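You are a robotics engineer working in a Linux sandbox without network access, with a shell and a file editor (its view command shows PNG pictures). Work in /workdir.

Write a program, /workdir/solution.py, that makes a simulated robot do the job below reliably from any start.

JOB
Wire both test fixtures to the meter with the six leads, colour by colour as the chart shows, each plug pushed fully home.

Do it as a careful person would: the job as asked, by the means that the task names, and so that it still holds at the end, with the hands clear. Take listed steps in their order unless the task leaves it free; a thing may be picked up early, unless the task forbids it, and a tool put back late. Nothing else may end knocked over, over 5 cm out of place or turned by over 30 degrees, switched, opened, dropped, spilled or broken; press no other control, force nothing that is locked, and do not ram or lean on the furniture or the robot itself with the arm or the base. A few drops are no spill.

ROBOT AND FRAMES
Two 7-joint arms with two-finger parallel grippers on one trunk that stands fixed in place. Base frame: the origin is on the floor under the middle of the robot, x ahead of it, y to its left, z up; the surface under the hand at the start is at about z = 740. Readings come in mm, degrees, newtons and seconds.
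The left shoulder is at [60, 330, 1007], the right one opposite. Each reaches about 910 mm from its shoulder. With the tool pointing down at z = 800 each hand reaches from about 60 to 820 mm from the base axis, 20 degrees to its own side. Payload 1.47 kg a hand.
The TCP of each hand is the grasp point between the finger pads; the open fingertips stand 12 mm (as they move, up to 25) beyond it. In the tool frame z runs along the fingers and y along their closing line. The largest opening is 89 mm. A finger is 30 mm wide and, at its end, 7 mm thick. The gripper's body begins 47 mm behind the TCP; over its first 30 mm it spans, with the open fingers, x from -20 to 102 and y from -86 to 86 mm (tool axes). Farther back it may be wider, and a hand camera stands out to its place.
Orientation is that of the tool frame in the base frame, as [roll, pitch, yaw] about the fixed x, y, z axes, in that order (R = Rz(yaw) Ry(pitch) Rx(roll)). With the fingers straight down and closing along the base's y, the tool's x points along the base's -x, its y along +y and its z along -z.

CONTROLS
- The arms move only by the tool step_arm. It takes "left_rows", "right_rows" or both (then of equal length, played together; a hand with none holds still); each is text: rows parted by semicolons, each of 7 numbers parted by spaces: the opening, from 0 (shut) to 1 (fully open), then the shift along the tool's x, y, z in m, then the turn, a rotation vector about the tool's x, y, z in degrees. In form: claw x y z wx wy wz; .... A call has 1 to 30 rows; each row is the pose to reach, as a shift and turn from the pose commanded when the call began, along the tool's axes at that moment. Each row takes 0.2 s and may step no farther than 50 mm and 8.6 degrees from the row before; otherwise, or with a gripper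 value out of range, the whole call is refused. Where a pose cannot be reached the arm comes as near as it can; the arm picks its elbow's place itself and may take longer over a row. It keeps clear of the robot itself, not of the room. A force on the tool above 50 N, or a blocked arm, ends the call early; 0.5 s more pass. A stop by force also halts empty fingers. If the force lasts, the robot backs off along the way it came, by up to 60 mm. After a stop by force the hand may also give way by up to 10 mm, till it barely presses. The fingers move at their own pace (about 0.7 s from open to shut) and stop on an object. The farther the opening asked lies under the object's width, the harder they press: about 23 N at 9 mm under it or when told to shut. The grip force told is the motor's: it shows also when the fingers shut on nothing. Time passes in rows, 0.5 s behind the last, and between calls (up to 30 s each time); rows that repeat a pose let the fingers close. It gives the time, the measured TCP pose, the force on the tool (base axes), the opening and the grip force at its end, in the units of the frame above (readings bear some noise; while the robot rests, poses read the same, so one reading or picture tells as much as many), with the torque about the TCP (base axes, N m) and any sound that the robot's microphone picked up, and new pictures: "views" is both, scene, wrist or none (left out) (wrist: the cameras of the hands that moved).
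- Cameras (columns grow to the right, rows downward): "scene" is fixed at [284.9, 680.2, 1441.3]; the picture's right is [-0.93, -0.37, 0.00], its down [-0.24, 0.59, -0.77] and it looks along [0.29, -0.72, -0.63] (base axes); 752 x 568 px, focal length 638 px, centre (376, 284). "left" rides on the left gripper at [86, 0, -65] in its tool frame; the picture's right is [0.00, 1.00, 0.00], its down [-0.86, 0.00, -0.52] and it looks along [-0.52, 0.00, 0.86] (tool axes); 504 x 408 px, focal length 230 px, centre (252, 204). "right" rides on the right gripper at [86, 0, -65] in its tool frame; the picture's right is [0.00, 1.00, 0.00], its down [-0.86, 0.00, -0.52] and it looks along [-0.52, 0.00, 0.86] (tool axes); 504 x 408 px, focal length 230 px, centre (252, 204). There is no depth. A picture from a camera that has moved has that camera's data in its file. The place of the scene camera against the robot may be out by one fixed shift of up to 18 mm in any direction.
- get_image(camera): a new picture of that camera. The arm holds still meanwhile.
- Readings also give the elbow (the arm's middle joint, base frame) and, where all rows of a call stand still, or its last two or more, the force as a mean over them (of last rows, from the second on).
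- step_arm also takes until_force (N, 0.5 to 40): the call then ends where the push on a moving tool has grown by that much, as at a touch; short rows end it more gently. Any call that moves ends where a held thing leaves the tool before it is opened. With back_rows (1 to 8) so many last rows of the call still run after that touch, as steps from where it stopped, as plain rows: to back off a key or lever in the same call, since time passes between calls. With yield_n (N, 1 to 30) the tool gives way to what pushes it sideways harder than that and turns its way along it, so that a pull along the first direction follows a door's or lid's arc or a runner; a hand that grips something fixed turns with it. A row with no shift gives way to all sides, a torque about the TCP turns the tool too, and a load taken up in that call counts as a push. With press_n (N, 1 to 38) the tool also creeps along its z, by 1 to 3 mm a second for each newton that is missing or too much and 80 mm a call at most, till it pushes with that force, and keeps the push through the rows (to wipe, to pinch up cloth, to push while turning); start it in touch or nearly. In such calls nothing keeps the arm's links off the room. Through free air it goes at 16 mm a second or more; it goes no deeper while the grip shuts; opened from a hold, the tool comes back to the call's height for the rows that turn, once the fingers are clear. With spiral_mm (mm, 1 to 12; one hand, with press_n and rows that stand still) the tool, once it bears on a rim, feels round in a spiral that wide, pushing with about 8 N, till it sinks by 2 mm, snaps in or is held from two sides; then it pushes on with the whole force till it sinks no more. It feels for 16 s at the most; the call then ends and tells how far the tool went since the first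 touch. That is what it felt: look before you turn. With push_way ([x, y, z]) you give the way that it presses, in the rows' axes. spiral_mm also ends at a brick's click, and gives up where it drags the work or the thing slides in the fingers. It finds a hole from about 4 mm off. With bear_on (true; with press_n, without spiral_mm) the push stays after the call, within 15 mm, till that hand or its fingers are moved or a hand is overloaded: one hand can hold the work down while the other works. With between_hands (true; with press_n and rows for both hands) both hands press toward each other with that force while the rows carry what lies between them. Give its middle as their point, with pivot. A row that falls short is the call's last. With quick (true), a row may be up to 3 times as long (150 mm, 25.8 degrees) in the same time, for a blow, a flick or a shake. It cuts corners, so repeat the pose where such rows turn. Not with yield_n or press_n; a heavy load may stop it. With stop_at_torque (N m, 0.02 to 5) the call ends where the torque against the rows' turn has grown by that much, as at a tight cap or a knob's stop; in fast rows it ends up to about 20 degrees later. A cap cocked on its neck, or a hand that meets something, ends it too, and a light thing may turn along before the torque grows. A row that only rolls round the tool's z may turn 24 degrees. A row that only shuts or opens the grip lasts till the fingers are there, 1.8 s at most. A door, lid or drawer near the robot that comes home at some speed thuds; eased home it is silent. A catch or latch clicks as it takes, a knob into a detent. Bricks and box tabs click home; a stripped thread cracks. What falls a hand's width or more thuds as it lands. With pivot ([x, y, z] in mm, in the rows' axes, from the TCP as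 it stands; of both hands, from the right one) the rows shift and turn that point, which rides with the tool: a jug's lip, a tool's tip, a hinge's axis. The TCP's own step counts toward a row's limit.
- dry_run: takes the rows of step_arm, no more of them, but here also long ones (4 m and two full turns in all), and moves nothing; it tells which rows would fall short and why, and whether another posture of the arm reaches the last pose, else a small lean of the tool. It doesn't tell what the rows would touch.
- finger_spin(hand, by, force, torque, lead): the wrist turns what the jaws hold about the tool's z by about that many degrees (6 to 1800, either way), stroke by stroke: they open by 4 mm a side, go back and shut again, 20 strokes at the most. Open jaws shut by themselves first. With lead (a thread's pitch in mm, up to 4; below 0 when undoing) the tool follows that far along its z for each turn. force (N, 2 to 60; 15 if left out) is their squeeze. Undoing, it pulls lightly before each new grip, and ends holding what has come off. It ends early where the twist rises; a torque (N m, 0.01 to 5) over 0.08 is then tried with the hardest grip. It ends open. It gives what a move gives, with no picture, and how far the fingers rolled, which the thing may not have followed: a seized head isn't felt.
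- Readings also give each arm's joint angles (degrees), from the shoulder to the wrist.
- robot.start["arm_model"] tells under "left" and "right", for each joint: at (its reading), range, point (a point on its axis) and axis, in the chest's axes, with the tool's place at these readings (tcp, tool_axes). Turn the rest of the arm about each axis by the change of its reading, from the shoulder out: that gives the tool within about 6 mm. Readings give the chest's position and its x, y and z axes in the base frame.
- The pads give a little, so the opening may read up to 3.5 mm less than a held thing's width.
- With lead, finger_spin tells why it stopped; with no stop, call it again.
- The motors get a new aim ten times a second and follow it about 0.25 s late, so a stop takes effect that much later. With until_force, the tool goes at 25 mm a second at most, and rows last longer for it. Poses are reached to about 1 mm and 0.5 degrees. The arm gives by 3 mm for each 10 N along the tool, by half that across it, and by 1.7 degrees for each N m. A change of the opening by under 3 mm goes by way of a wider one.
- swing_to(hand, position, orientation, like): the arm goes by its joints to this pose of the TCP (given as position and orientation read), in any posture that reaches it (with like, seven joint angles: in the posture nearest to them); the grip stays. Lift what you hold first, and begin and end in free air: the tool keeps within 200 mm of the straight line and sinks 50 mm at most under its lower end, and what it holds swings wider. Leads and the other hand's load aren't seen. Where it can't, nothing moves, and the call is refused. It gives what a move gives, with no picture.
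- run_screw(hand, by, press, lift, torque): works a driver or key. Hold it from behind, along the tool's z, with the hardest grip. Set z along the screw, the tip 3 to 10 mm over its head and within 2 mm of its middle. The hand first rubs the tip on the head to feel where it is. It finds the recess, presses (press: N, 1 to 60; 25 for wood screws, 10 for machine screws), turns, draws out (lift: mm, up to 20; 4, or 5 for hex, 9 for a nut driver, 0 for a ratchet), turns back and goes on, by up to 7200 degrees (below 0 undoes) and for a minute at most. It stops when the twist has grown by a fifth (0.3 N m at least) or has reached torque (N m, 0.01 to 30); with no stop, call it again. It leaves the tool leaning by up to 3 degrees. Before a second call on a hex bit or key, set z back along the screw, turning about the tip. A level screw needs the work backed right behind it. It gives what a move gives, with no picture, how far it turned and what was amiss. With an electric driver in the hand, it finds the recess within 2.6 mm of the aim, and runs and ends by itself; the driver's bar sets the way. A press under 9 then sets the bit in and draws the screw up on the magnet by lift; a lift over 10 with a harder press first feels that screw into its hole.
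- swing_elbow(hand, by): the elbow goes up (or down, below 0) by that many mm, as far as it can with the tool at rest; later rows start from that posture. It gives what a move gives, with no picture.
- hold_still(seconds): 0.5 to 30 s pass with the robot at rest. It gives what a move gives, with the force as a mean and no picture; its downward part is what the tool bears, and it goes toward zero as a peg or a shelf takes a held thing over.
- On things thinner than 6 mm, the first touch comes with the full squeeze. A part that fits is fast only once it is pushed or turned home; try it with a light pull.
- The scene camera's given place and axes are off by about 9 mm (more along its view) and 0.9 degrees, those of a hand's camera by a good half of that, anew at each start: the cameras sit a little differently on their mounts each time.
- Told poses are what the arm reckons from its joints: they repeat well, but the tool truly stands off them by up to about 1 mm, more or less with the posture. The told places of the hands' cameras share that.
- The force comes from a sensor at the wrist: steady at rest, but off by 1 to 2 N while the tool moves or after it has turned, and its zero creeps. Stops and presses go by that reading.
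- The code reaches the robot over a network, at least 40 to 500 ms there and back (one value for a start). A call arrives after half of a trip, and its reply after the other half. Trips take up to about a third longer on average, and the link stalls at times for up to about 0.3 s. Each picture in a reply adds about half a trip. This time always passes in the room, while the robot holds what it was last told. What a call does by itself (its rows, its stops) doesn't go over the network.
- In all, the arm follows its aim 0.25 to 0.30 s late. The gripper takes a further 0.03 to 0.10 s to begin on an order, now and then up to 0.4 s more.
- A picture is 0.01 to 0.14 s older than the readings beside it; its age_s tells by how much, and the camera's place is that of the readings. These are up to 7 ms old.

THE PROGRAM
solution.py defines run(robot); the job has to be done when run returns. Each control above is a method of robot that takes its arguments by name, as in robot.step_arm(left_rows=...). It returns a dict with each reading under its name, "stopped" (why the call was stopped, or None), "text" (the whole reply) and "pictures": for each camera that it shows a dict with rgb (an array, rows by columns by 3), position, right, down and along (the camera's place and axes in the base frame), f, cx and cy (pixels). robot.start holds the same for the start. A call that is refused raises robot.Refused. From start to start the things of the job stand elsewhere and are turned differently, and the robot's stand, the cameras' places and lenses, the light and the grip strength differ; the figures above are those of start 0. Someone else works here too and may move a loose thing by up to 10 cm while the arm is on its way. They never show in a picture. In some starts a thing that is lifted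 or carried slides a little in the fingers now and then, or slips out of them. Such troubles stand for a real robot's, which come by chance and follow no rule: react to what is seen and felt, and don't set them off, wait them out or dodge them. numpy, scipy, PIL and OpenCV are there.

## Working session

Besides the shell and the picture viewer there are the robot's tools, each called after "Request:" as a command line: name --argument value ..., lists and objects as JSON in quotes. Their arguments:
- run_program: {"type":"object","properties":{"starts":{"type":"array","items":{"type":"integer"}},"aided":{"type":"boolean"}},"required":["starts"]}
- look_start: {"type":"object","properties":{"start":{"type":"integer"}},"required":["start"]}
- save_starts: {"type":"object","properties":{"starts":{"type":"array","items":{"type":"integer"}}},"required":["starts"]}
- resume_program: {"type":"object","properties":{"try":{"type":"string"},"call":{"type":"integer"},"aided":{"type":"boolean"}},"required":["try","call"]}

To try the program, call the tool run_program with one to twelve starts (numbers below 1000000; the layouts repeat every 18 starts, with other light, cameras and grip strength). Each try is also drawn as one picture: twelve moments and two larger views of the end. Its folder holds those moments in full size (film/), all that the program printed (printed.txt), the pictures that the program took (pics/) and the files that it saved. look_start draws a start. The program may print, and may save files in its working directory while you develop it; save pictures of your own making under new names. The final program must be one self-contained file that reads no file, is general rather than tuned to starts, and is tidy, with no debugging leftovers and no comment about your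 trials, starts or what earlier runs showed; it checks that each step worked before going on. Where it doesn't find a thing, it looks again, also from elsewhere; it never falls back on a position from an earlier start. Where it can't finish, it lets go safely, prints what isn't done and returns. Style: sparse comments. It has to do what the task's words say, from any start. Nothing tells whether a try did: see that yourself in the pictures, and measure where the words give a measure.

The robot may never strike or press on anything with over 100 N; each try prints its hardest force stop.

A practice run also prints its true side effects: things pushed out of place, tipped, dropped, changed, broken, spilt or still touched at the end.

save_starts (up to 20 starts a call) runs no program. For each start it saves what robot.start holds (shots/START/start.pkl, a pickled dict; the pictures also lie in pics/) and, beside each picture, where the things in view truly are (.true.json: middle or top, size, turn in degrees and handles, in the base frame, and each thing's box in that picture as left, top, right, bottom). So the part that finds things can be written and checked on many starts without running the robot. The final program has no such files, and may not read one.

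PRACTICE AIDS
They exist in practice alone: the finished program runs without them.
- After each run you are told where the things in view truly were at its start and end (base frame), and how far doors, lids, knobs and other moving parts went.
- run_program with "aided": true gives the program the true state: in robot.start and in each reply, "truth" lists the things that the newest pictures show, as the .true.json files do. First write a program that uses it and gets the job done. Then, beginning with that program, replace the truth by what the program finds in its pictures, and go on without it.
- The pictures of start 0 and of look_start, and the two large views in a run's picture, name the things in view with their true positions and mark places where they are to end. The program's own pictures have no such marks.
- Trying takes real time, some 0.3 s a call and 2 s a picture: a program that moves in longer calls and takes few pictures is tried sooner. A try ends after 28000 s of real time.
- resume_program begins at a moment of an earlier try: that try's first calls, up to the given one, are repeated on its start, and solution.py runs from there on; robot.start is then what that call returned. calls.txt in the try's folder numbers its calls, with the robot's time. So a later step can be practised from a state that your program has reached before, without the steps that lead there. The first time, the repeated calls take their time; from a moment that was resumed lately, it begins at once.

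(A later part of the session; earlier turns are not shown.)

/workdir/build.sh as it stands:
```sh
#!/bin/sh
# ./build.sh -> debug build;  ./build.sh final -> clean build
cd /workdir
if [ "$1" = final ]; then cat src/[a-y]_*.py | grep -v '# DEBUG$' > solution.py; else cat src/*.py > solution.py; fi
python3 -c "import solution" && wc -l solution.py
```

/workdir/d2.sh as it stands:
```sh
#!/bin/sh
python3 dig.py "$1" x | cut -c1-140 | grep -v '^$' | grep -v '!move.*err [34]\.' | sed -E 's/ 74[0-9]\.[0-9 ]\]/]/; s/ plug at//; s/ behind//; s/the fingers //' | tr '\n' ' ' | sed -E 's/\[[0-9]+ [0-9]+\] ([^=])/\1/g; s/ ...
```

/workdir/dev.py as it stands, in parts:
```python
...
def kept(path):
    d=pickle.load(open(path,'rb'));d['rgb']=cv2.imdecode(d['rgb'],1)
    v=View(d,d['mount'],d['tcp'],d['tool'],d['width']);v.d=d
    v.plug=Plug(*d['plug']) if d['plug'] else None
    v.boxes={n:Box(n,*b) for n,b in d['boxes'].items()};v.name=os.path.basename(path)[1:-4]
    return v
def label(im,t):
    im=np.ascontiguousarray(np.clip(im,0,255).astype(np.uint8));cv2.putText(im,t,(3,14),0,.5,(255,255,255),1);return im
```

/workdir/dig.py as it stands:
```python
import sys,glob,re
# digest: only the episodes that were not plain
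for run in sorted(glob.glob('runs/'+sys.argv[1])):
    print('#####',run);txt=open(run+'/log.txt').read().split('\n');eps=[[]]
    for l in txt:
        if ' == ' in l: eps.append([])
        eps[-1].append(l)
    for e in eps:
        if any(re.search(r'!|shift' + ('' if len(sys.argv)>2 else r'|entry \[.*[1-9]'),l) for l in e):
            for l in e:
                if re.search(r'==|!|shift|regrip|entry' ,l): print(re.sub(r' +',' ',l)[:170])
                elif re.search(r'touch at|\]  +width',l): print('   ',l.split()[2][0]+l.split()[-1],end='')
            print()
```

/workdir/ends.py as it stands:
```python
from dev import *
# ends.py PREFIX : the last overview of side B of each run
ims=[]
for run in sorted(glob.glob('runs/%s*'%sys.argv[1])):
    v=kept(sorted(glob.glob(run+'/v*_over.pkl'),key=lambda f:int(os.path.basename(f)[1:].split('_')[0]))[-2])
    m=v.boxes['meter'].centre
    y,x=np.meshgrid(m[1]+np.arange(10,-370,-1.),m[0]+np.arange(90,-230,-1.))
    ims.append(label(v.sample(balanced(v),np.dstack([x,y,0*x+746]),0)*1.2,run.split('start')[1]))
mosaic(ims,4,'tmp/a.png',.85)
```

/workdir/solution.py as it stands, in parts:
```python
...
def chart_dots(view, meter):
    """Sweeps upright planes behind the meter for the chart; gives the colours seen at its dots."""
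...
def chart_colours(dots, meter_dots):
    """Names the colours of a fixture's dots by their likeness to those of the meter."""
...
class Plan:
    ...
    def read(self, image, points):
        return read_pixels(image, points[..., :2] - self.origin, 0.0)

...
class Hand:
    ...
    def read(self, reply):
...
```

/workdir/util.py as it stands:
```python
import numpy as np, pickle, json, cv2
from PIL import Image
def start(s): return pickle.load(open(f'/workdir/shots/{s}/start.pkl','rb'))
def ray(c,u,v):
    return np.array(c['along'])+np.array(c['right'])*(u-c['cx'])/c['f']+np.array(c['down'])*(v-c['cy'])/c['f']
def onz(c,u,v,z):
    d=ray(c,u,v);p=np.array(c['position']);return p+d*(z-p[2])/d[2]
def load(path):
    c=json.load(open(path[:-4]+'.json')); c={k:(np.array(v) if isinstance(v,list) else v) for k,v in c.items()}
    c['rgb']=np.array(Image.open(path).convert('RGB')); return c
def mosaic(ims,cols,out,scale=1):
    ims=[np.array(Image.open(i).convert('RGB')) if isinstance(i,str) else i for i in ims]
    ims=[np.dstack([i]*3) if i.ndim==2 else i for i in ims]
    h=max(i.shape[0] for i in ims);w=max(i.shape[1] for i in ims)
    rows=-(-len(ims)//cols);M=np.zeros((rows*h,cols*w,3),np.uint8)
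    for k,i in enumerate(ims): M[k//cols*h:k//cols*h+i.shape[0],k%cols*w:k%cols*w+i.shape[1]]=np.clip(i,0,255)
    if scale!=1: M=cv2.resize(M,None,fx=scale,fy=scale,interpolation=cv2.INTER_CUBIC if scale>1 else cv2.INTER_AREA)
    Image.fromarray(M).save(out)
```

```bash
cd /workdir && cp -r src src_042 && for r in runs/042*; do grep -h chart $r/log.txt | sed -E "s/\[[0-9]+ [0-9]+\] chart//; s/'//g; s/\. / /g" | tr '\n' ' '; echo; done; ./d2.sh '042*' 230 | grep -v '^$' | sed 's/ entry \[0. 0. 0.\]//'; python3 - <<'E'
from dev import *
mosaic([label(kept(f).rgb[::-1,::-1][60:250,100:-100],f[14:17]) for f in sorted(glob.glob('runs/042*/v*_chart.pkl'))],4,'tmp/b.png',1)
E
python3 ends.py 042
```

```text
 0.85  [red, black, yellow] [ 3  0  2 60 64 62.]  [yellow, black, red] [ 1  0  1 61 65 62.] 
 0.84  [red, black, yellow] [ 2  0  1 60 66 63.]  [yellow, black, red] [ 0  0  0 62 65 62.] 
 0.85  [red, black, yellow] [ 1  1  0 64 64 64.]  [yellow, black, red] [ 1  1  2 65 65 63.] 
 0.85  [red, black, yellow] [ 0  1  2 59 65 59.]  [yellow, black, red] [ 2  1  1 60 63 59.] 
 0.82  [red, black, yellow] [ 0  1  2 61 66 62.]  [yellow, black, red] [ 2  1  1 63 67 61.] 
 0.79  [red, black, yellow] [ 1  1  2 61 67 63.]  [yellow, black, red] [ 1  1  2 62 69 62.] 
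 0.86  [red, black, yellow] [ 2  1  1 59 63 59.]  [yellow, black, red] [ 2  1  2 57 62 58.] 
 0.87  [red, black, yellow] [ 2  1  3 63 62 66.]  [yellow, black, red] [ 2  1  1 64 63 64.] 
 0.78  [red, black, yellow] [ 0  0  1 62 67 62.]  [yellow, black, red] [ 2  1  3 62 68 61.] 
 0.79  [red, black, yellow] [ 1  0  3 58 68 60.]  [yellow, black, red] [ 0  1  2 59 66 58.] 
 0.84  [red, black, yellow] [ 1  0  4 60 64 60.]  [yellow, black, red] [ 3  1  0 61 66 60.] 
 0.86  [red, black, yellow] [ 0  0  1 59 64 60.]  [yellow, black, red] [ 1  1  0 59 64 59.] 
# runs/042_start289 
# runs/042_start290 
# runs/042_start291 
[175] black meter A black [668. 10.2] 70.0 shift: left hold 230, skew 0 tilt 1 room 3.1, by [-78.8 13.9 0. ] yaw -61 turn 0 t0.5 w2.2 
[240] black meter A black [649.8 -60.] -5.0 left tilt 6 skew 0 room -1.0 entry None shift: left hold 110, skew 0 tilt 1 room 8.2, by [-90. 107.2 0. ] yaw 97 turn 0 t0.4 w2.9 
# runs/042_start293 
[151] black meter B black [ 580.5 -303.2] -15.0 right tilt 6 skew 0 room -1.0 entry [-18. -18.] t5.4!SETBACK came down on something 
[168] black meter B black [ 579.8 -303.2] -15.0 shift: right hold 95, skew 0 tilt 1 room 23.2, by [-61.1 -72.8 0. ] yaw -138 turn 0 t0.1 w2.0 
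# runs/042_start295 
# runs/042_start296 
[275] red meter A red [588. 148.5] 85.0 shift: left hold 0, skew 48 tilt 1 room 13.2, by [-39.1 -69.2 0. ] yaw -47 turn 15 t0.5 w12.5 
# runs/042_start297 
[35] yellow meter B yellow [545. -75.2] -10.0 right tilt 6 skew 0 room 12.2 entry [0. 0.] t0.7 w12.8!probe [0.3 0.1 0. ] [-0.8 -0.1 1. ] tilt 6 [-0.9 -0.1 0. ] lean 0 
[84] red meter B red [ 557.2 -259.2] -10.0 right tilt 6 skew 0 room 26.3 entry [0. 0.] t0.7 w12.8!not joined 
# runs/042_start298 
# runs/042_start302 
[123] black meter B black [ 541.8 -135.2] 5.0 right tilt 6 skew 0 room -1.0 entry None shift: right hold 60, skew 0 tilt 1 room 7.0, by [-6.4 43.7 0. ] yaw 4 turn 19 t1.0 w2.8 
[167] black fixture B2 [ 569.2 -173.] -5.0 right tilt 6 skew 0 room -1.0 entry [0. 9.] t4.8!SETBACK came down on something 
[182] black fixture B2 [ 569.5 -174.2] -10.0 shift: right hold 130, skew 0 tilt 1 room 25.1, by [-24.3 137.9 0. ] yaw -77 turn 0 t1.0 w2.0 
[201] black fixture B2 [471.7 -27.5] -80.0 right tilt 6 skew 0 room 42.7 entry [0. 0.] t1.3 w12.9!slide 2.3 -0.1 width 12.9 
[291] red meter A red [617. 287.] 50.0 left tilt 6 skew 0 room -1.0 entry [3. 6.] t1.3 t1.3 w12.9!probe [ 2.6 -0.1 0.4] [-1.3 -0.1 0.8] tilt 6 [-0.2 0.5 0. ] lean 0 
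[349] black meter A black [603.5 23.2] -45.0 left tilt 6 skew 0 room 25.2 entry [0. 0.] t1.2 w12.9!box A [1.1 0.2 0. ] 0.2 
# runs/042_start303 
[124] red meter B red [ 552.2 -119.] 0.0 shift: right hold 45, skew 0 tilt 1 room 6.2, by [-37.3 -22.4 0. ] yaw -0 turn -12 t0.8 w3.2 
# runs/042_start304 
# runs/042_start305 
[150] red meter B red [ 627.2 -296.] 0.0 right tilt 6 skew 0 room 11.7 entry [0. 0.] 
[288] yellow meter A yellow [524. -41.8] -40.0 left tilt 14 skew 0 room -1.0 entry [18. -9.] t5.6!SETBACK came down on something 
[303] yellow meter A yellow [525.2 -42.] -40.0 shift: left hold 120, skew 0 tilt 1 room 3.8, by [-49.2 8.7 0. ] yaw -58 turn 0 t2.6 w1.7 
[322] yellow meter A yellow [482. -27.] -50.0 left tilt 14 skew 0 room -1.0 entry [ 0. -6.] t5.0!SETBACK came down on something 
[337] yellow meter A yellow [482. -26.8] -50.0 shift: left hold 45, skew 0 tilt 1 room 1.3, by [-38.8 28.3 0. ] yaw -54 turn -7 t2.5 w2.9 
[356] yellow meter A yellow [437.8 -5.5] -60.0 left tilt 14 skew 0 room 19.6 entry [0. 0.] t2.3 w12.8!probe [ 2.7 -0.1 0.3] [-0.7 0.6 -0.3] tilt 14 [-0.7 0.5 0. ] lean 0 
```

View /workdir/tmp/b.png

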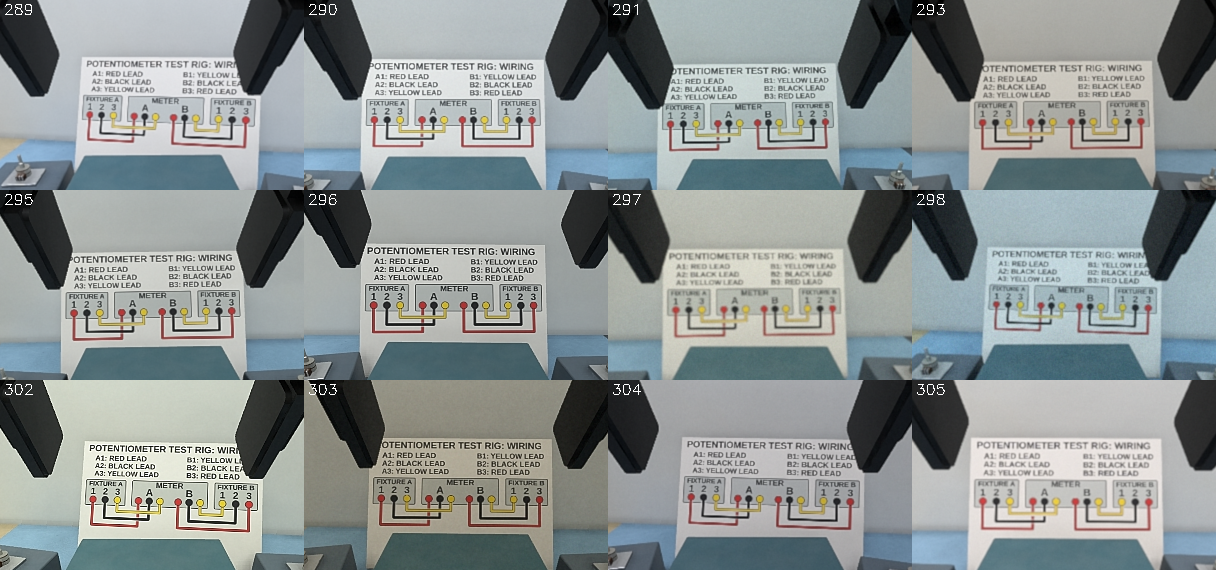

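View /workdir/tmp/a.png

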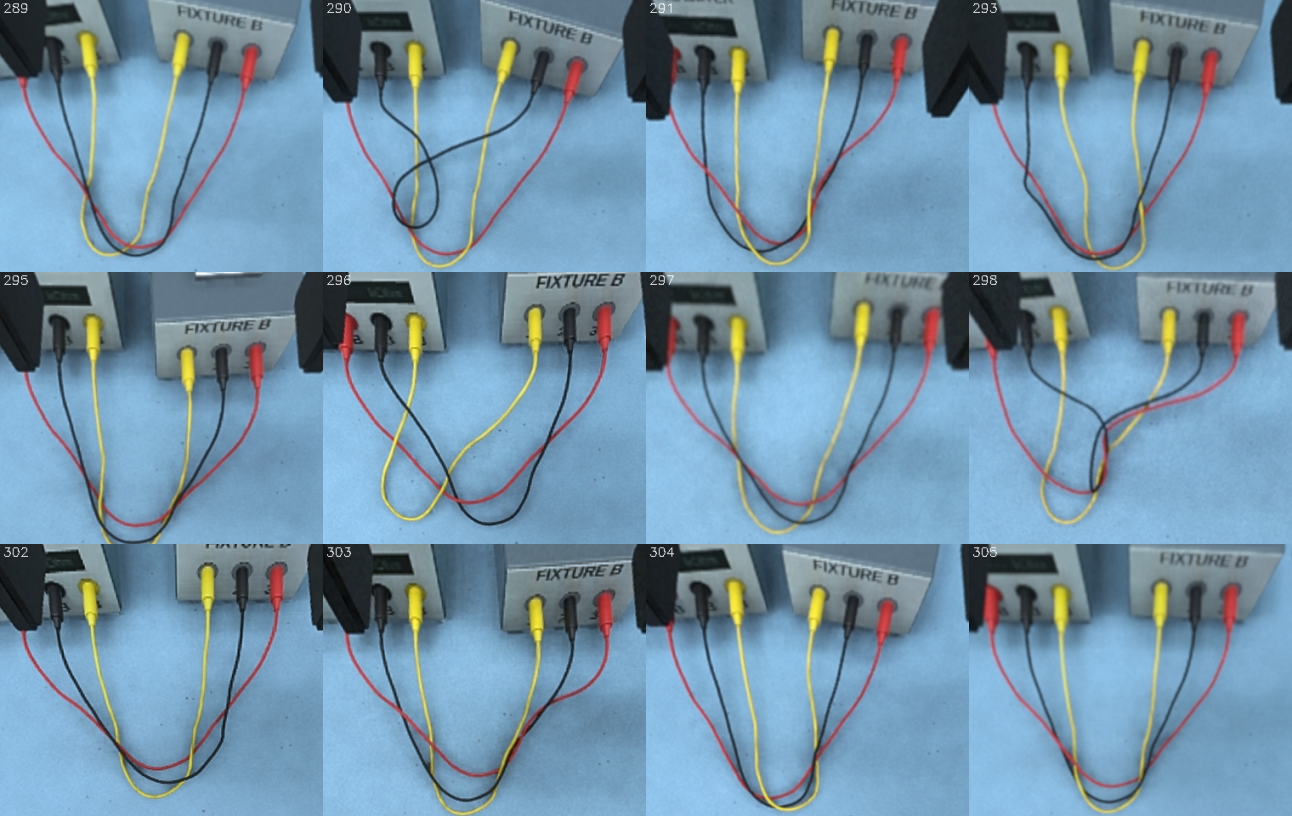

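```bash
cd /workdir && ./build.sh final && awk 'length>120' solution.py; grep -nE 'DEBUG|LOG\(|KEEP\(|CHECK\(|DBG|open\(|pickle|truth|MOVED|RESUME' solution.py; python3 -m pyflakes solution.py 2>&1 | head; python3 - <<'E'
import ast,re,collections
s=open('solution.py').read();t=ast.parse(s)
names=[n.name for n in ast.walk(t) if isinstance(n,(ast.FunctionDef,ast.ClassDef))]+[x.id for n in t.body if isinstance(n,ast.Assign) for x in ast.walk(n.targets[0]) if isinstance(x,ast.Name)]
print('unused',[n for n in names if len(re.findall(r'\b'+n+r'\b',s))<2])
for f in ast.walk(t):
    if isinstance(f,ast.FunctionDef):
        st={x.id for x in ast.walk(f) if isinstance(x,ast.Name) and isinstance(x.ctx,ast.Store)}|{a.arg for a in f.args.args}
        ld={x.id for x in ast.walk(f) if isinstance(x,ast.Name) and isinstance(x.ctx,ast.Load)}
        if st-ld-{'_','self'}: print(f.name,st-ld)
print(re.findall(r'\n\n\n\n.*',s))
E
grep -n '#' solution.py; sed -n '/^def chart_dots/,/^def find_rings/p' solution.py; sed -n '/    def measure/,+4p;/    def work/,$p' solution.py
cat > t38.py <<'E'
from dev import *
LOG=lambda *a:None
# repaint the fixtures' dots in a picture and read it again
v=kept(sorted(glob.glob('runs/042_start296/v*_chart.pkl'))[0]);m=v.boxes['meter'];src=v.rgb.copy()
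xs={'A':[373,387,401],'B':[511,525,539]};y=305-190+60
for order in itertools.permutations(range(3)):
    im=src[::-1,::-1].copy();o=im.copy()
    for s in 'AB':
        for k,j in enumerate(order):
            x,x0=xs[s][k]-304+100,xs[s][j]-304+100;im[y-5:y+8,x-6:x+7]=o[y-5:y+8,x0-6:x0+7]
    v.rgb=np.ascontiguousarray(im[::-1,::-1]);G=chart_dots(v,m).reshape(4,3,3)
    print(order,chart_colours(*G[[0,1]])==[("red","black","yellow")[j] for j in order],chart_colours(*G[[3,2]])==[("yellow","black","red")[j] for j in order])
E
python3 t38.py
```

```text
1710 solution.py
python3.13: No module named pyflakes
unused ['__str__']
[]
15:# The colours of each group of the meter's sockets, from left to right.
119:# ---------------------------------------------------------------- meter, fixtures and chart
122:# The chart draws the sockets of fixture A, the meter and fixture B as coloured dots, so far right of its middle.
313:# ---------------------------------------------------------------- plugs and cables
526:    # A black plug's edges are found a little inside it.
656:        # Near a plug that is home a cable may hang in the air, and is then drawn out of its place.
706:# ---------------------------------------------------------------- arms
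892:# ---------------------------------------------------------------- the bench and the order of work
896:# The hand's bulk in the tool frame: all of it when open, and the fingers when about to grip.
1171:# ---------------------------------------------------------------- the job
1175:# The middle of the space that is searched for the meter.
1178:# Camera places for finding the leads: before the meter, toward the side in work, over the table.
1180:# Attempts at one plug, in turn: sweep in (cost of a step aside, reach behind and aside), or None to draw it elsewhere.
def chart_dots(view, meter):
    """Sweeps upright planes behind the meter for the chart; gives the colours seen at its dots."""
    s, h = np.meshgrid(np.arange(-182, 183), np.arange(-12, 10))
    template, paints = np.ones(s.shape + (3,), np.float32), [PAINT[colour] for colour in METER_COLOURS]
    unknown = [np.mean(paints, axis=0)] * 3
    for place, paint in zip(CHART_DOTS, unknown + 2 * paints + unknown):
        template[(np.hypot(s - place, h) < 7.5) | (np.abs(s - place) < 3) & (h < 0)] = paint
    template = cv2.GaussianBlur(template, (0, 0), 2)
    upright = meter.centre + np.arange(50, 170)[:, None, None] * UP
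    best, best_score = None, 0.55
    for depth, turn in itertools.product(range(170, 280, 7), range(-12, 13, 2)):
        board = upright + depth * heading(meter.yaw) + np.outer(np.arange(-320, 320), heading(meter.yaw - 90 + turn))
        seen = view.sample(view.rgb, board, 0.0)
        _, score, _, (column, row) = cv2.minMaxLoc(cv2.matchTemplate(seen, template, cv2.TM_CCOEFF_NORMED))
        if score > best_score:
            best, best_score = cv2.blur(seen, (5, 5))[row - h.min(), column - s.min() + CHART_DOTS], score
    if best is None:
        raise Setback("the chart was not seen")
    return best


def chart_colours(dots, meter_dots):
    """Names the colours of a fixture's dots by their likeness to those of the meter."""
    unlike = np.abs(dots[:, None] - meter_dots).max(axis=2) / (meter_dots.max() + 1)
    colours = [METER_COLOURS[k] for k in unlike.argmin(axis=1)]
    if len(set(colours)) < 3 or unlike.min(axis=1).max() > 0.25:
        raise Setback("the chart could not be read")
    return colours


def find_rings(view, box, search, arc=360):
    def measure(self, name, offset):
        """Finds the meter and one fixture, and measures them together with that side's camera mount."""
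        hand, known = self.hands[name], self.bench.boxes
        self.use(hand)
        middle = ROUGH_METER + offset
    def work(self):
        for side in "AB":
            self.search(f"the meter and fixture {side}", functools.partial(self.measure, side))
        self.search("the chart", self.read_chart)
        for _ in range(4):
            for side in "BA":
                self.wire(side)
            for side in "AB":
                self.check(side)
            if all(socket.home for socket in self.bench.sockets):
                return

    def run(self):
        try:
            self.work()
        except self.failures as failure:
            print(f"Stopped: {failure}")
        self.recover()
        with contextlib.suppress(*self.failures):
            self.park(self.active or self.hands["A"])
        left = [str(socket) for socket in self.bench.sockets if not socket.home]
        print("Not done, no plug is home at: " + ", ".join(left) if left else "All twelve plugs are home.")


def run(robot):
    Job(robot).run()
chart 0.80
chart ['red', 'black', 'yellow'] [ 1.  1.  3. 61. 67. 63.]
chart ['yellow', 'black', 'red'] [ 1.  0.  1. 62. 68. 61.]
(0, 1, 2) True True
chart 0.75
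chart ['red', 'yellow', 'black'] [ 1.  6.  1. 61. 64. 68.]
chart ['yellow', 'red', 'black'] [ 3. 15.  2. 63. 53. 65.]
(0, 2, 1) True True
chart 0.76
chart ['black', 'red', 'yellow'] [ 0.  3.  3. 67. 60. 63.]
chart ['black', 'yellow', 'red'] [ 2.  4.  2. 69. 63. 62.]
(1, 0, 2) True True
chart 0.72
chart ['black', 'yellow', 'red'] [ 0.  1. 17. 67. 63. 49.]
chart ['black', 'red', 'yellow'] [ 2.  8. 16. 69. 60. 45.]
(1, 2, 0) True True
chart 0.73
chart ['yellow', 'red', 'black'] [13.  1.  1. 53. 61. 68.]
chart ['red', 'yellow', 'black'] [22.  1.  2. 40. 62. 65.]
(2, 0, 1) True True
chart 0.74
chart ['yellow', 'black', 'red'] [ 8.  1. 17. 65. 67. 49.]
chart ['red', 'black', 'yellow'] [17.  0. 17. 46. 67. 45.]
(2, 1, 0) True True
```

```bash
cd /workdir && cp solution.py final_043.py && ls runs | grep -E 'start(900|904|906|911|912|913|180[01][0-9])$'
```

```text
(no output)
```

Request:
run_program --starts '[900,904,906,911,912,913,18005,18008,18010,18014,18015,18017]'

```text
start 900: the program ran to its end; ended at 613 s after 353 calls; force stops 0; side effects: none; picture: runs/043_start900/film.png
truly, at the start (base frame, mm): red test lead middle [607.0, 301.0, 743.0]; red plug middle [713.0, 386.0, 746.0], turned -64.0 degrees; red plug middle [740.0, 329.0, 746.0], turned -64.0 degrees; black test lead middle [513.0, -25.0, 743.0]; black plug middle [637.0, 31.0, 746.0], turned -79.0 degrees; black plug middle [649.0, -32.0, 746.0], turned -79.0 degrees; yellow test lead middle [521.0, 108.0, 743.0]; yellow plug middle [619.0, 203.0, 746.0], turned -59.0 degrees; yellow plug middle [651.0, 148.0, 746.0], turned -59.0 degrees; yellow test lead middle [520.0, -122.0, 743.0]; yellow plug middle [653.0, -94.0, 746.0], turned -92.0 degrees; yellow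 plug middle [651.0, -158.0, 746.0], turned -92.0 degrees; black test lead middle [513.0, -353.0, 743.0]; black plug middle [648.0, -332.0, 746.0], turned -95.0 degrees; black plug middle [642.0, -396.0, 746.0], turned -95.0 degrees; red test lead middle [530.0, -240.0, 743.0]
truly, at the end (base frame, mm): red test lead middle [614.0, 159.0, 769.0]; red plug middle [718.0, 257.0, 782.0], turned -93.0 degrees; red plug middle [706.0, 77.0, 782.0], turned -93.0 degrees; black test lead middle [586.0, 128.0, 761.0]; black plug middle [716.0, 221.0, 782.0], turned -93.0 degrees; black plug middle [704.0, 41.0, 782.0], turned -93.0 degrees; yellow test lead middle [585.0, 110.0, 760.0]; yellow plug middle [713.0, 185.0, 782.0], turned -93.0 degrees; yellow plug middle [703.0, 6.0, 782.0], turned -93.0 degrees; yellow test lead middle [583.0, -190.0, 757.0]; yellow plug middle [695.0, -138.0, 782.0], turned -93.0 degrees; yellow plug middle [727.0, -236.0, 782.0], turned -93.0 degrees; black test lead middle [609.0, -185.0, 768.0]; black plug middle [697.0, -102.0, 782.0], turned -93.0 degrees; black plug middle [725.0, -272.0, 782.0], turned -93.0 degrees; red test lead middle [595.0, -190.0, 762.0]
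All twelve plugs are home.

start 904: the program ran to its end; ended at 673 s after 369 calls; force stops 0; side effects: none; picture: runs/043_start904/film.png
truly, at the start (base frame, mm): red test lead middle [433.0, 331.0, 743.0]; red plug middle [567.0, 359.0, 746.0], turned -92.0 degrees; red plug middle [565.0, 295.0, 746.0], turned -92.0 degrees; black test lead middle [425.0, 57.0, 743.0]; black plug middle [561.0, 89.0, 746.0], turned -90.0 degrees; black plug middle [553.0, 29.0, 746.0], turned -87.0 degrees; yellow test lead middle [375.0, 201.0, 743.0]; yellow plug middle [499.0, 256.0, 746.0], turned -79.0 degrees; yellow plug middle [511.0, 193.0, 746.0], turned -79.0 degrees; yellow test lead middle [424.0, -17.0, 743.0]; yellow plug middle [559.0, -18.0, 746.0], turned -101.0 degrees; yellow plug middle [546.0, -82.0, 746.0], turned -108.0 degrees; black test lead middle [410.0, -406.0, 743.0]; black plug middle [511.0, -314.0, 746.0], turned -61.0 degrees; black plug middle [541.0, -370.0, 746.0], turned -61.0 degrees; red test lead middle [374.0, -206.0, 743.0]
truly, at the end (base frame, mm): red test lead middle [502.0, 221.0, 761.0]; red plug middle [634.0, 298.0, 782.0], turned -94.0 degrees; red plug middle [621.0, 130.0, 782.0], turned -95.0 degrees; black test lead middle [500.0, 185.0, 762.0]; black plug middle [631.0, 262.0, 782.0], turned -93.0 degrees; black plug middle [618.0, 94.0, 782.0], turned -95.0 degrees; yellow test lead middle [497.0, 152.0, 760.0]; yellow plug middle [629.0, 226.0, 782.0], turned -93.0 degrees; yellow plug middle [615.0, 58.0, 782.0], turned -95.0 degrees; yellow test lead middle [486.0, -116.0, 758.0]; yellow plug middle [603.0, -85.0, 782.0], turned -95.0 degrees; yellow plug middle [619.0, -196.0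, 782.0], turned -105.0 degrees; black test lead middle [515.0, -116.0, 772.0]; black plug middle [606.0, -49.0, 782.0], turned -95.0 degrees; black plug middle [610.0, -231.0, 782.0], turned -105.0 degrees; red test lead middle [490.0, -127.0, 760.0]
All twelve plugs are home.

start 906: the program ran to its end; ended at 541 s after 308 calls; force stops 0; side effects: none; picture: runs/043_start906/film.png
truly, at the start (base frame, mm): red test lead middle [472.0, 221.0, 743.0]; red plug middle [608.0, 213.0, 746.0], turned -107.0 degrees; red plug middle [590.0, 152.0, 746.0], turned -107.0 degrees; black test lead middle [467.0, -23.0, 743.0]; black plug middle [600.0, -48.0, 746.0], turned -113.0 degrees; black plug middle [574.0, -107.0, 746.0], turned -117.0 degrees; yellow test lead middle [471.0, 60.0, 743.0]; yellow plug middle [608.0, 60.0, 746.0], turned -102.0 degrees; yellow plug middle [592.0, -2.0, 746.0], turned -107.0 degrees; yellow test lead middle [437.0, -191.0, 743.0]; yellow plug middle [570.0, -166.0, 746.0], turned -93.0 degrees; yellow plug middle [568.0, -229.0, 746.0], turned -93.0 degrees; black test lead middle [430.0, -468.0, 744.0]; black plug middle [565.0, -444.0, 746.0], turned -92.0 degrees; black plug middle [560.0, -508.0, 746.0], turned -95.0 degrees; red test lead middle [480.0, -419.0, 743.0]
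truly, at the end (base frame, mm): red test lead middle [537.0, 46.0, 760.0]; red plug middle [664.0, 139.0, 782.0], turned -75.0 degrees; red plug middle [660.0, -30.0, 782.0], turned -92.0 degrees; black test lead middle [541.0, 14.0, 760.0]; black plug middle [674.0, 104.0, 782.0], turned -75.0 degrees; black plug middle [658.0, -66.0, 782.0], turned -92.0 degrees; yellow test lead middle [546.0, -13.0, 761.0]; yellow plug middle [684.0, 70.0, 782.0], turned -75.0 degrees; yellow plug middle [657.0, -102.0, 782.0], turned -92.0 degrees; yellow test lead middle [538.0, -309.0, 757.0]; yellow plug middle [652.0, -246.0, 782.0], turned -92.0 degrees; yellow plug middle [678.0, -351.0, 782.0], turned -86.0 degrees; black test lead middle [572.0, -289.0, 767.0]; black plug middle [653.0, -210.0, 782.0], turned -92.0 degrees; black plug middle [681.0, -387.0, 782.0], turned -86.0 degrees; red test lead middle [556.0, -306.0, 761.0]
All twelve plugs are home.

start 911: the program ran to its end; ended at 627 s after 358 calls; force stops 0; side effects: none; picture: runs/043_start911/film.png
truly, at the start (base frame, mm): red test lead middle [510.0, 110.0, 743.0]; red plug middle [623.0, 186.0, 746.0], turned -69.0 degrees; red plug middle [645.0, 126.0, 746.0], turned -69.0 degrees; black test lead middle [510.0, -178.0, 744.0]; black plug middle [616.0, -91.0, 746.0], turned -67.0 degrees; black plug middle [642.0, -149.0, 746.0], turned -67.0 degrees; yellow test lead middle [463.0, 35.0, 743.0]; yellow plug middle [595.0, 28.0, 746.0], turned -104.0 degrees; yellow plug middle [586.0, -32.0, 746.0], turned -107.0 degrees; yellow test lead middle [511.0, -209.0, 744.0]; yellow plug middle [646.0, -224.0, 746.0], turned -110.0 degrees; yellow plug middle [625.0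, -284.0, 746.0], turned -106.0 degrees; black test lead middle [439.0, -518.0, 743.0]; black plug middle [569.0, -477.0, 746.0], turned -86.0 degrees; black plug middle [573.0, -541.0, 746.0], turned -86.0 degrees; red test lead middle [521.0, -329.0, 743.0]
truly, at the end (base frame, mm): red test lead middle [620.0, -55.0, 761.0]; red plug middle [706.0, 83.0, 782.0], turned -65.0 degrees; red plug middle [699.0, -85.0, 782.0], turned -88.0 degrees; black test lead middle [588.0, -48.0, 759.0]; black plug middle [721.0, 51.0, 782.0], turned -65.0 degrees; black plug middle [700.0, -121.0, 782.0], turned -89.0 degrees; yellow test lead middle [604.0, -92.0, 763.0]; yellow plug middle [736.0, 18.0, 782.0], turned -65.0 degrees; yellow plug middle [701.0, -157.0, 782.0], turned -89.0 degrees; yellow test lead middle [581.0, -348.0, 758.0]; yellow plug middle [704.0, -301.0, 782.0], turned -89.0 degrees; yellow plug middle [714.0, -410.0, 782.0], turned -104.0 degrees; black test lead middle [621.0, -306.0, 771.0]; black plug middle [704.0, -265.0, 782.0], turned -89.0 degrees; black plug middle [705.0, -445.0, 782.0], turned -104.0 degrees; red test lead middle [585.0, -349.0, 759.0]
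All twelve plugs are home.

start 912: the program ran to its end; ended at 530 s after 307 calls; force stops 0; side effects: none; picture: runs/043_start912/film.png
truly, at the start (base frame, mm): red test lead middle [432.0, 223.0, 743.0]; red plug middle [551.0, 289.0, 746.0], turned -74.0 degrees; red plug middle [569.0, 228.0, 746.0], turned -74.0 degrees; black test lead middle [438.0, -37.0, 744.0]; black plug middle [558.0, 23.0, 746.0], turned -74.0 degrees; black plug middle [575.0, -39.0, 746.0], turned -81.0 degrees; yellow test lead middle [463.0, 72.0, 743.0]; yellow plug middle [570.0, 156.0, 746.0], turned -65.0 degrees; yellow plug middle [596.0, 98.0, 746.0], turned -65.0 degrees; yellow test lead middle [436.0, -99.0, 743.0]; yellow plug middle [570.0, -94.0, 746.0], turned -93.0 degrees; yellow plug middle [561.0, -154.0, 746.0], turned -101.0 degrees; black test lead middle [410.0, -437.0, 743.0]; black plug middle [530.0, -371.0, 746.0], turned -75.0 degrees; black plug middle [547.0, -433.0, 746.0], turned -75.0 degrees; red test lead middle [426.0, -283.0, 743.0]
truly, at the end (base frame, mm): red test lead middle [543.0, 118.0, 761.0]; red plug middle [670.0, 205.0, 782.0], turned -92.0 degrees; red plug middle [665.0, 25.0, 782.0], turned -94.0 degrees; black test lead middle [542.0, 76.0, 761.0]; black plug middle [669.0, 169.0, 782.0], turned -92.0 degrees; black plug middle [662.0, -11.0, 782.0], turned -94.0 degrees; yellow test lead middle [541.0, 59.0, 761.0]; yellow plug middle [668.0, 133.0, 782.0], turned -92.0 degrees; yellow plug middle [660.0, -47.0, 782.0], turned -93.0 degrees; yellow test lead middle [523.0, -223.0, 758.0]; yellow plug middle [651.0, -190.0, 782.0], turned -94.0 degrees; yellow plug middle [650.0, -287.0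, 782.0], turned -97.0 degrees; black test lead middle [549.0, -221.0, 768.0]; black plug middle [653.0, -155.0, 782.0], turned -93.0 degrees; black plug middle [646.0, -322.0, 782.0], turned -97.0 degrees; red test lead middle [532.0, -230.0, 761.0]
All twelve plugs are home.

start 913: the program ran to its end; ended at 549 s after 313 calls; force stops 0; side effects: none; picture: runs/043_start913/film.png
truly, at the start (base frame, mm): red test lead middle [390.0, 250.0, 743.0]; red plug middle [504.0, 329.0, 746.0], turned -72.0 degrees; red plug middle [523.0, 268.0, 746.0], turned -71.0 degrees; black test lead middle [435.0, 92.0, 743.0]; black plug middle [572.0, 95.0, 746.0], turned -102.0 degrees; black plug middle [558.0, 33.0, 746.0], turned -102.0 degrees; yellow test lead middle [445.0, 228.0, 743.0]; yellow plug middle [582.0, 225.0, 746.0], turned -105.0 degrees; yellow plug middle [563.0, 164.0, 746.0], turned -103.0 degrees; yellow test lead middle [423.0, -43.0, 744.0]; yellow plug middle [543.0, -6.0, 746.0], turned 111.0 degrees; yellow plug middle [551.0, -85.0, 746.0], turned 68.0 degrees; black test lead middle [471.0, -269.0, 743.0]; black plug middle [605.0, -296.0, 746.0], turned -115.0 degrees; black plug middle [578.0, -354.0, 746.0], turned -115.0 degrees; red test lead middle [425.0, -180.0, 743.0]
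truly, at the end (base frame, mm): red test lead middle [541.0, 230.0, 761.0]; red plug middle [675.0, 323.0, 782.0], turned -85.0 degrees; red plug middle [654.0, 129.0, 782.0], turned -91.0 degrees; black test lead middle [543.0, 188.0, 760.0]; black plug middle [678.0, 287.0, 782.0], turned -85.0 degrees; black plug middle [653.0, 93.0, 782.0], turned -91.0 degrees; yellow test lead middle [545.0, 164.0, 760.0]; yellow plug middle [681.0, 251.0, 782.0], turned -85.0 degrees; yellow plug middle [653.0, 57.0, 782.0], turned -91.0 degrees; yellow test lead middle [528.0, -131.0, 760.0]; yellow plug middle [651.0, -87.0, 782.0], turned 89.0 degrees; yellow plug middle [646.0, -183.0, 782.0], turned 87.0 degrees; black test lead middle [548.0, -117.0, 772.0]; black plug middle [652.0, -51.0, 782.0], turned -91.0 degrees; black plug middle [644.0, -219.0, 782.0], turned -93.0 degrees; red test lead middle [538.0, -146.0, 763.0]
All twelve plugs are home.

start 18005: the program ran to its end; ended at 717 s after 343 calls; force stops 0; side effects: none; picture: runs/043_start18005/film.png
truly, at the start (base frame, mm): red test lead middle [425.0, 166.0, 742.0]; red plug middle [561.0, 175.0, 746.0], turned -100.0 degrees; red plug middle [550.0, 112.0, 746.0], turned -100.0 degrees; black test lead middle [474.0, -89.0, 743.0]; black plug middle [588.0, -13.0, 746.0], turned -70.0 degrees; black plug middle [610.0, -74.0, 746.0], turned -70.0 degrees; yellow test lead middle [530.0, 148.0, 744.0]; yellow plug middle [662.0, 161.0, 746.0], turned -96.0 degrees; yellow plug middle [655.0, 97.0, 746.0], turned -96.0 degrees; yellow test lead middle [533.0, -108.0, 745.0]; yellow plug middle [670.0, -139.0, 746.0], turned -129.0 degrees; yellow plug middle [630.0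, -189.0, 746.0], turned -129.0 degrees; black test lead middle [412.0, -390.0, 742.0]; black plug middle [541.0, -348.0, 746.0], turned -80.0 degrees; black plug middle [547.0, -411.0, 746.0], turned -85.0 degrees; red test lead middle [504.0, -350.0, 743.0]
truly, at the end (base frame, mm): red test lead middle [594.0, 120.0, 759.0]; red plug middle [705.0, 212.0, 782.0], turned -78.0 degrees; red plug middle [722.0, 16.0, 782.0], turned -91.0 degrees; black test lead middle [595.0, 62.0, 762.0]; black plug middle [713.0, 177.0, 782.0], turned -78.0 degrees; black plug middle [722.0, -20.0, 782.0], turned -91.0 degrees; yellow test lead middle [600.0, 52.0, 760.0]; yellow plug middle [721.0, 142.0, 782.0], turned -78.0 degrees; yellow plug middle [721.0, -56.0, 782.0], turned -91.0 degrees; yellow test lead middle [593.0, -248.0, 760.0]; yellow plug middle [719.0, -200.0, 782.0], turned -91.0 degrees; yellow plug middle [724.0, -284.0, 782.0], turned -99.0 degrees; black test lead middle [594.0, -228.0, 762.0]; black plug middle [720.0, -164.0, 782.0], turned -91.0 degrees; black plug middle [718.0, -319.0, 782.0], turned -99.0 degrees; red test lead middle [597.0, -237.0, 760.0]
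All twelve plugs are home.

start 18008: the program ran to its end; ended at 787 s after 435 calls; force stops 0; side effects: none; picture: runs/043_start18008/film.png
truly, at the start (base frame, mm): red test lead middle [446.0, 117.0, 743.0]; red plug middle [552.0, 202.0, 746.0], turned -64.0 degrees; red plug middle [580.0, 145.0, 746.0], turned -67.0 degrees; black test lead middle [429.0, -87.0, 743.0]; black plug middle [565.0, -93.0, 746.0], turned -106.0 degrees; black plug middle [547.0, -154.0, 746.0], turned -106.0 degrees; yellow test lead middle [377.0, 54.0, 743.0]; yellow plug middle [511.0, 28.0, 746.0], turned -112.0 degrees; yellow plug middle [484.0, -30.0, 746.0], turned -115.0 degrees; yellow test lead middle [401.0, -194.0, 743.0]; yellow plug middle [535.0, -220.0, 746.0], turned -115.0 degrees; yellow plug middle [508.0, -278.0, 746.0], turned -115.0 degrees; black test lead middle [401.0, -456.0, 743.0]; black plug middle [536.0, -441.0, 746.0], turned -98.0 degrees; black plug middle [528.0, -505.0, 746.0], turned -98.0 degrees; red test lead middle [355.0, -375.0, 743.0]
truly, at the end (base frame, mm): red test lead middle [513.0, -4.0, 783.0]; red plug middle [619.0, 82.0, 782.0], turned -80.0 degrees; red plug middle [611.0, -83.0, 782.0], turned -91.0 degrees; black test lead middle [501.0, -49.0, 760.0]; black plug middle [626.0, 46.0, 782.0], turned -80.0 degrees; black plug middle [610.0, -119.0, 782.0], turned -91.0 degrees; yellow test lead middle [499.0, -62.0, 757.0]; yellow plug middle [632.0, 11.0, 782.0], turned -80.0 degrees; yellow plug middle [609.0, -155.0, 782.0], turned -91.0 degrees; yellow test lead middle [499.0, -318.0, 759.0]; yellow plug middle [607.0, -299.0, 782.0], turned -91.0 degrees; yellow plug middle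 [615.0, -422.0, 782.0], turned -88.0 degrees; black test lead middle [491.0, -370.0, 762.0]; black plug middle [607.0, -263.0, 782.0], turned -91.0 degrees; black plug middle [617.0, -458.0, 782.0], turned -88.0 degrees; red test lead middle [502.0, -361.0, 762.0]
All twelve plugs are home.

start 18010: the program ran to its end; ended at 584 s after 352 calls; force stops 0; side effects: none; picture: runs/043_start18010/film.png
truly, at the start (base frame, mm): red test lead middle [420.0, 307.0, 743.0]; red plug middle [557.0, 315.0, 746.0], turned -100.0 degrees; red plug middle [545.0, 252.0, 746.0], turned -100.0 degrees; black test lead middle [410.0, 45.0, 743.0]; black plug middle [546.0, 62.0, 746.0], turned -97.0 degrees; black plug middle [538.0, -2.0, 746.0], turned -97.0 degrees; yellow test lead middle [311.0, 90.0, 742.0]; yellow plug middle [446.0, 108.0, 746.0], turned -96.0 degrees; yellow plug middle [439.0, 44.0, 746.0], turned -96.0 degrees; yellow test lead middle [411.0, -41.0, 743.0]; yellow plug middle [547.0, -39.0, 746.0], turned -103.0 degrees; yellow plug middle [533.0, -101.0, 746.0], turned -103.0 degrees; black test lead middle [430.0, -395.0, 743.0]; black plug middle [555.0, -366.0, 746.0], turned -94.0 degrees; black plug middle [570.0, -424.0, 746.0], turned -89.0 degrees; red test lead middle [438.0, -314.0, 743.0]
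truly, at the end (base frame, mm): red test lead middle [473.0, 153.0, 760.0]; red plug middle [604.0, 240.0, 782.0], turned -89.0 degrees; red plug middle [592.0, 71.0, 782.0], turned -85.0 degrees; black test lead middle [475.0, 108.0, 761.0]; black plug middle [605.0, 204.0, 782.0], turned -88.0 degrees; black plug middle [595.0, 36.0, 782.0], turned -85.0 degrees; yellow test lead middle [478.0, 91.0, 760.0]; yellow plug middle [606.0, 168.0, 782.0], turned -88.0 degrees; yellow plug middle [598.0, 0.0, 782.0], turned -85.0 degrees; yellow test lead middle [494.0, -164.0, 761.0]; yellow plug middle [610.0, -144.0, 782.0], turned -85.0 degrees; yellow plug middle [609.0, -257.0, 782.0], turned -92.0 degrees; black test lead middle [510.0, -194.0, 770.0]; black plug middle [607.0, -108.0, 782.0], turned -85.0 degrees; black plug middle [608.0, -293.0, 782.0], turned -93.0 degrees; red test lead middle [509.0, -180.0, 761.0]
All twelve plugs are home.

start 18014: the program ran to its end; ended at 809 s after 443 calls; force stops 0; side effects: none; picture: runs/043_start18014/film.png
truly, at the start (base frame, mm): red test lead middle [467.0, 272.0, 744.0]; red plug middle [572.0, 359.0, 746.0], turned -64.0 degrees; red plug middle [599.0, 302.0, 746.0], turned -64.0 degrees; black test lead middle [472.0, 61.0, 743.0]; black plug middle [606.0, 87.0, 746.0], turned -92.0 degrees; black plug middle [601.0, 23.0, 746.0], turned -96.0 degrees; yellow test lead middle [533.0, 267.0, 743.0]; yellow plug middle [663.0, 223.0, 746.0], turned -125.0 degrees; yellow plug middle [626.0, 169.0, 746.0], turned -117.0 degrees; yellow test lead middle [490.0, -29.0, 743.0]; yellow plug middle [620.0, -29.0, 746.0], turned -106.0 degrees; yellow plug middle [616.0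, -91.0, 746.0], turned -111.0 degrees; black test lead middle [388.0, -188.0, 739.0]; black plug middle [524.0, -178.0, 746.0], turned -99.0 degrees; black plug middle [513.0, -241.0, 746.0], turned -100.0 degrees; red test lead middle [512.0, -236.0, 743.0]
truly, at the end (base frame, mm): red test lead middle [586.0, 243.0, 760.0]; red plug middle [712.0, 336.0, 782.0], turned -97.0 degrees; red plug middle [696.0, 128.0, 782.0], turned -86.0 degrees; black test lead middle [584.0, 191.0, 762.0]; black plug middle [708.0, 300.0, 782.0], turned -97.0 degrees; black plug middle [699.0, 92.0, 782.0], turned -86.0 degrees; yellow test lead middle [584.0, 170.0, 759.0]; yellow plug middle [704.0, 264.0, 782.0], turned -97.0 degrees; yellow plug middle [701.0, 57.0, 782.0], turned -86.0 degrees; yellow test lead middle [593.0, -162.0, 758.0]; yellow plug middle [712.0, -87.0, 782.0], turned -86.0 degrees; yellow plug middle [728.0, -210.0, 782.0], turned -89.0 degrees; black test lead middle [597.0, -163.0, 762.0]; black plug middle [710.0, -51.0, 782.0], turned -86.0 degrees; black plug middle [729.0, -246.0, 782.0], turned -90.0 degrees; red test lead middle [606.0, -157.0, 761.0]
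All twelve plugs are home.

start 18015: the program ran to its end; ended at 586 s after 318 calls; force stops 0; side effects: none; picture: runs/043_start18015/film.png
truly, at the start (base frame, mm): red test lead middle [338.0, 383.0, 743.0]; red plug middle [472.0, 406.0, 746.0], turned -94.0 degrees; red plug middle [467.0, 342.0, 746.0], turned -94.0 degrees; black test lead middle [321.0, 96.0, 743.0]; black plug middle [456.0, 115.0, 746.0], turned -96.0 degrees; black plug middle [449.0, 51.0, 746.0], turned -96.0 degrees; yellow test lead middle [346.0, 190.0, 743.0]; yellow plug middle [479.0, 218.0, 746.0], turned -92.0 degrees; yellow plug middle [477.0, 154.0, 746.0], turned -92.0 degrees; yellow test lead middle [401.0, -17.0, 743.0]; yellow plug middle [535.0, 8.0, 746.0], turned -93.0 degrees; yellow plug middle [531.0, -56.0, 746.0], turned -93.0 degrees; black test lead middle [316.0, -273.0, 743.0]; black plug middle [451.0, -255.0, 746.0], turned -96.0 degrees; black plug middle [445.0, -318.0, 746.0], turned -96.0 degrees; red test lead middle [393.0, -161.0, 743.0]
truly, at the end (base frame, mm): red test lead middle [478.0, 197.0, 767.0]; red plug middle [571.0, 313.0, 782.0], turned -79.0 degrees; red plug middle [574.0, 123.0, 782.0], turned -90.0 degrees; black test lead middle [453.0, 171.0, 760.0]; black plug middle [578.0, 278.0, 782.0], turned -79.0 degrees; black plug middle [573.0, 87.0, 782.0], turned -90.0 degrees; yellow test lead middle [457.0, 141.0, 759.0]; yellow plug middle [585.0, 243.0, 782.0], turned -79.0 degrees; yellow plug middle [574.0, 51.0, 782.0], turned -90.0 degrees; yellow test lead middle [442.0, -146.0, 758.0]; yellow plug middle [574.0, -93.0, 782.0], turned -90.0 degrees; yellow plug middle [562.0,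 -218.0, 782.0], turned -85.0 degrees; black test lead middle [449.0, -156.0, 760.0]; black plug middle [574.0, -57.0, 782.0], turned -90.0 degrees; black plug middle [565.0, -254.0, 782.0], turned -85.0 degrees; red test lead middle [461.0, -159.0, 762.0]
All twelve plugs are home.

start 18017: the program ran to its end; ended at 637 s after 307 calls; force stops 0; side effects: none; picture: runs/043_start18017/film.png
truly, at the start (base frame, mm): red test lead middle [401.0, 141.0, 743.0]; red plug middle [534.0, 169.0, 746.0], turned -92.0 degrees; red plug middle [532.0, 105.0, 746.0], turned -92.0 degrees; black test lead middle [476.0, -118.0, 745.0]; black plug middle [577.0, -31.0, 746.0], turned -60.0 degrees; black plug middle [609.0, -87.0, 746.0], turned -60.0 degrees; yellow test lead middle [371.0, -48.0, 742.0]; yellow plug middle [503.0, -14.0, 746.0], turned -89.0 degrees; yellow plug middle [504.0, -78.0, 746.0], turned -89.0 degrees; yellow test lead middle [463.0, -166.0, 743.0]; yellow plug middle [599.0, -170.0, 746.0], turned -105.0 degrees; yellow plug middle [583.0, -231.0, 746.0], turned -105.0 degrees; black test lead middle [489.0, -405.0, 743.0]; black plug middle [625.0, -410.0, 746.0], turned -102.0 degrees; black plug middle [608.0, -471.0, 746.0], turned -106.0 degrees; red test lead middle [498.0, -342.0, 744.0]
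truly, at the end (base frame, mm): red test lead middle [538.0, 65.0, 760.0]; red plug middle [647.0, 169.0, 782.0], turned -92.0 degrees; red plug middle [674.0, -27.0, 782.0], turned -90.0 degrees; black test lead middle [537.0, 28.0, 763.0]; black plug middle [646.0, 133.0, 782.0], turned -92.0 degrees; black plug middle [674.0, -63.0, 782.0], turned -90.0 degrees; yellow test lead middle [537.0, 1.0, 760.0]; yellow plug middle [644.0, 97.0, 782.0], turned -92.0 degrees; yellow plug middle [673.0, -99.0, 782.0], turned -90.0 degrees; yellow test lead middle [547.0, -292.0, 760.0]; yellow plug middle [673.0, -243.0, 782.0], turned -90.0 degrees; yellow plug middle [678.0, -346.0, 782.0], turned -92.0 degrees; black test lead middle [550.0, -290.0, 761.0]; black plug middle [673.0, -207.0, 782.0], turned -90.0 degrees; black plug middle [677.0, -382.0, 782.0], turned -92.0 degrees; red test lead middle [558.0, -295.0, 762.0]
All twelve plugs are home.
```

```bash
cd /workdir && ls runs/043_start18014 runs/043_start18014/film; ls runs/043_start18014/pics | wc -l; ls runs/043_start18014/pics | tail -8; python3 - <<'E'
from dev import *
ims=[]
for run in sorted(glob.glob('runs/043*')):
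    fs=sorted(glob.glob(run+'/pics/*right.png'))[-2:]
    for f in fs[::-1]:
        im=cv2.imread(f)[::-1,::-1,::-1]
        ims.append(label(cv2.resize(im[140:235,172:332],None,fx=1.35,fy=1.35,interpolation=cv2.INTER_CUBIC)*1.15,run.split('start')[1]))
mosaic(ims,6,'tmp/a.png',1)
E
```

```text
runs/043_start18014:
calls.txt
film
film.png
pics
printed.txt
solution.py

runs/043_start18014/film:
00_0s.png
01_23s.png
02_69s.png
03_93s.png
04_145s.png
05_182s.png
06_255s.png
07_322s.png
08_443s.png
09_552s.png
10_738s.png
11_809s.png
186
482_left.json
482_left.png
484_left.json
484_left.png
488_right.json
488_right.png
490_right.json
490_right.png
```

View /workdir/tmp/a.png

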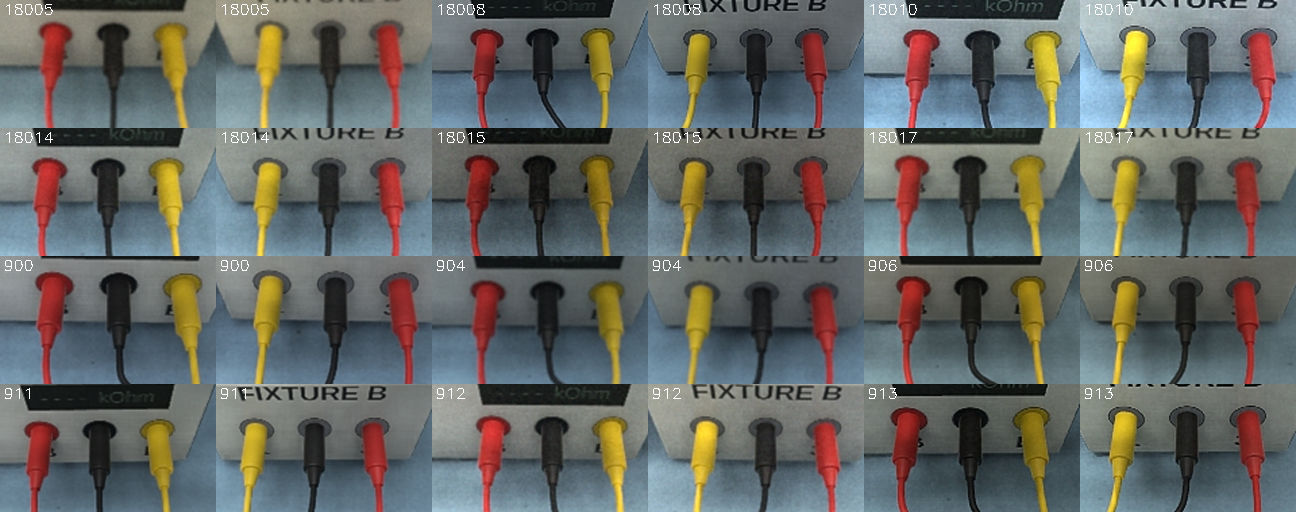

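```bash
cd /workdir && cmp solution.py final_043.py && cmp solution.py runs/043_start900/solution.py && echo same; cat runs/043*/printed.txt | sort | uniq -c; for r in runs/043*; do echo $r $(wc -l < $r/calls.txt) $(ls $r/pics/*.png | wc -l); done; python3 - <<'E'
from dev import *
import json
ims=[]
for run in ('runs/043_start18008','runs/043_start18014'):
    for f in sorted(glob.glob(run+'/pics/*t.png')):
        c=load(f)
        if c['position'][2]>1020 and c['along'][2]<-.9 and int(os.path.basename(f)[:3])>130:
            ims.append(label(cv2.resize(cv2.imread(f)[::-1,::-1,::-1][130:330,110:394],None,fx=.65,fy=.65,interpolation=cv2.INTER_AREA)*1.2,run[-2:]+':'+os.path.basename(f)[:3]))
mosaic(ims,7,'tmp/a.png',1)
E
```

```text
same
     12 All twelve plugs are home.
runs/043_start18005 343 77
runs/043_start18008 435 102
runs/043_start18010 352 81
runs/043_start18014 443 93
runs/043_start18015 318 71
runs/043_start18017 307 68
runs/043_start900 353 84
runs/043_start904 369 82
runs/043_start906 308 69
runs/043_start911 358 76
runs/043_start912 307 68
runs/043_start913 313 68
```

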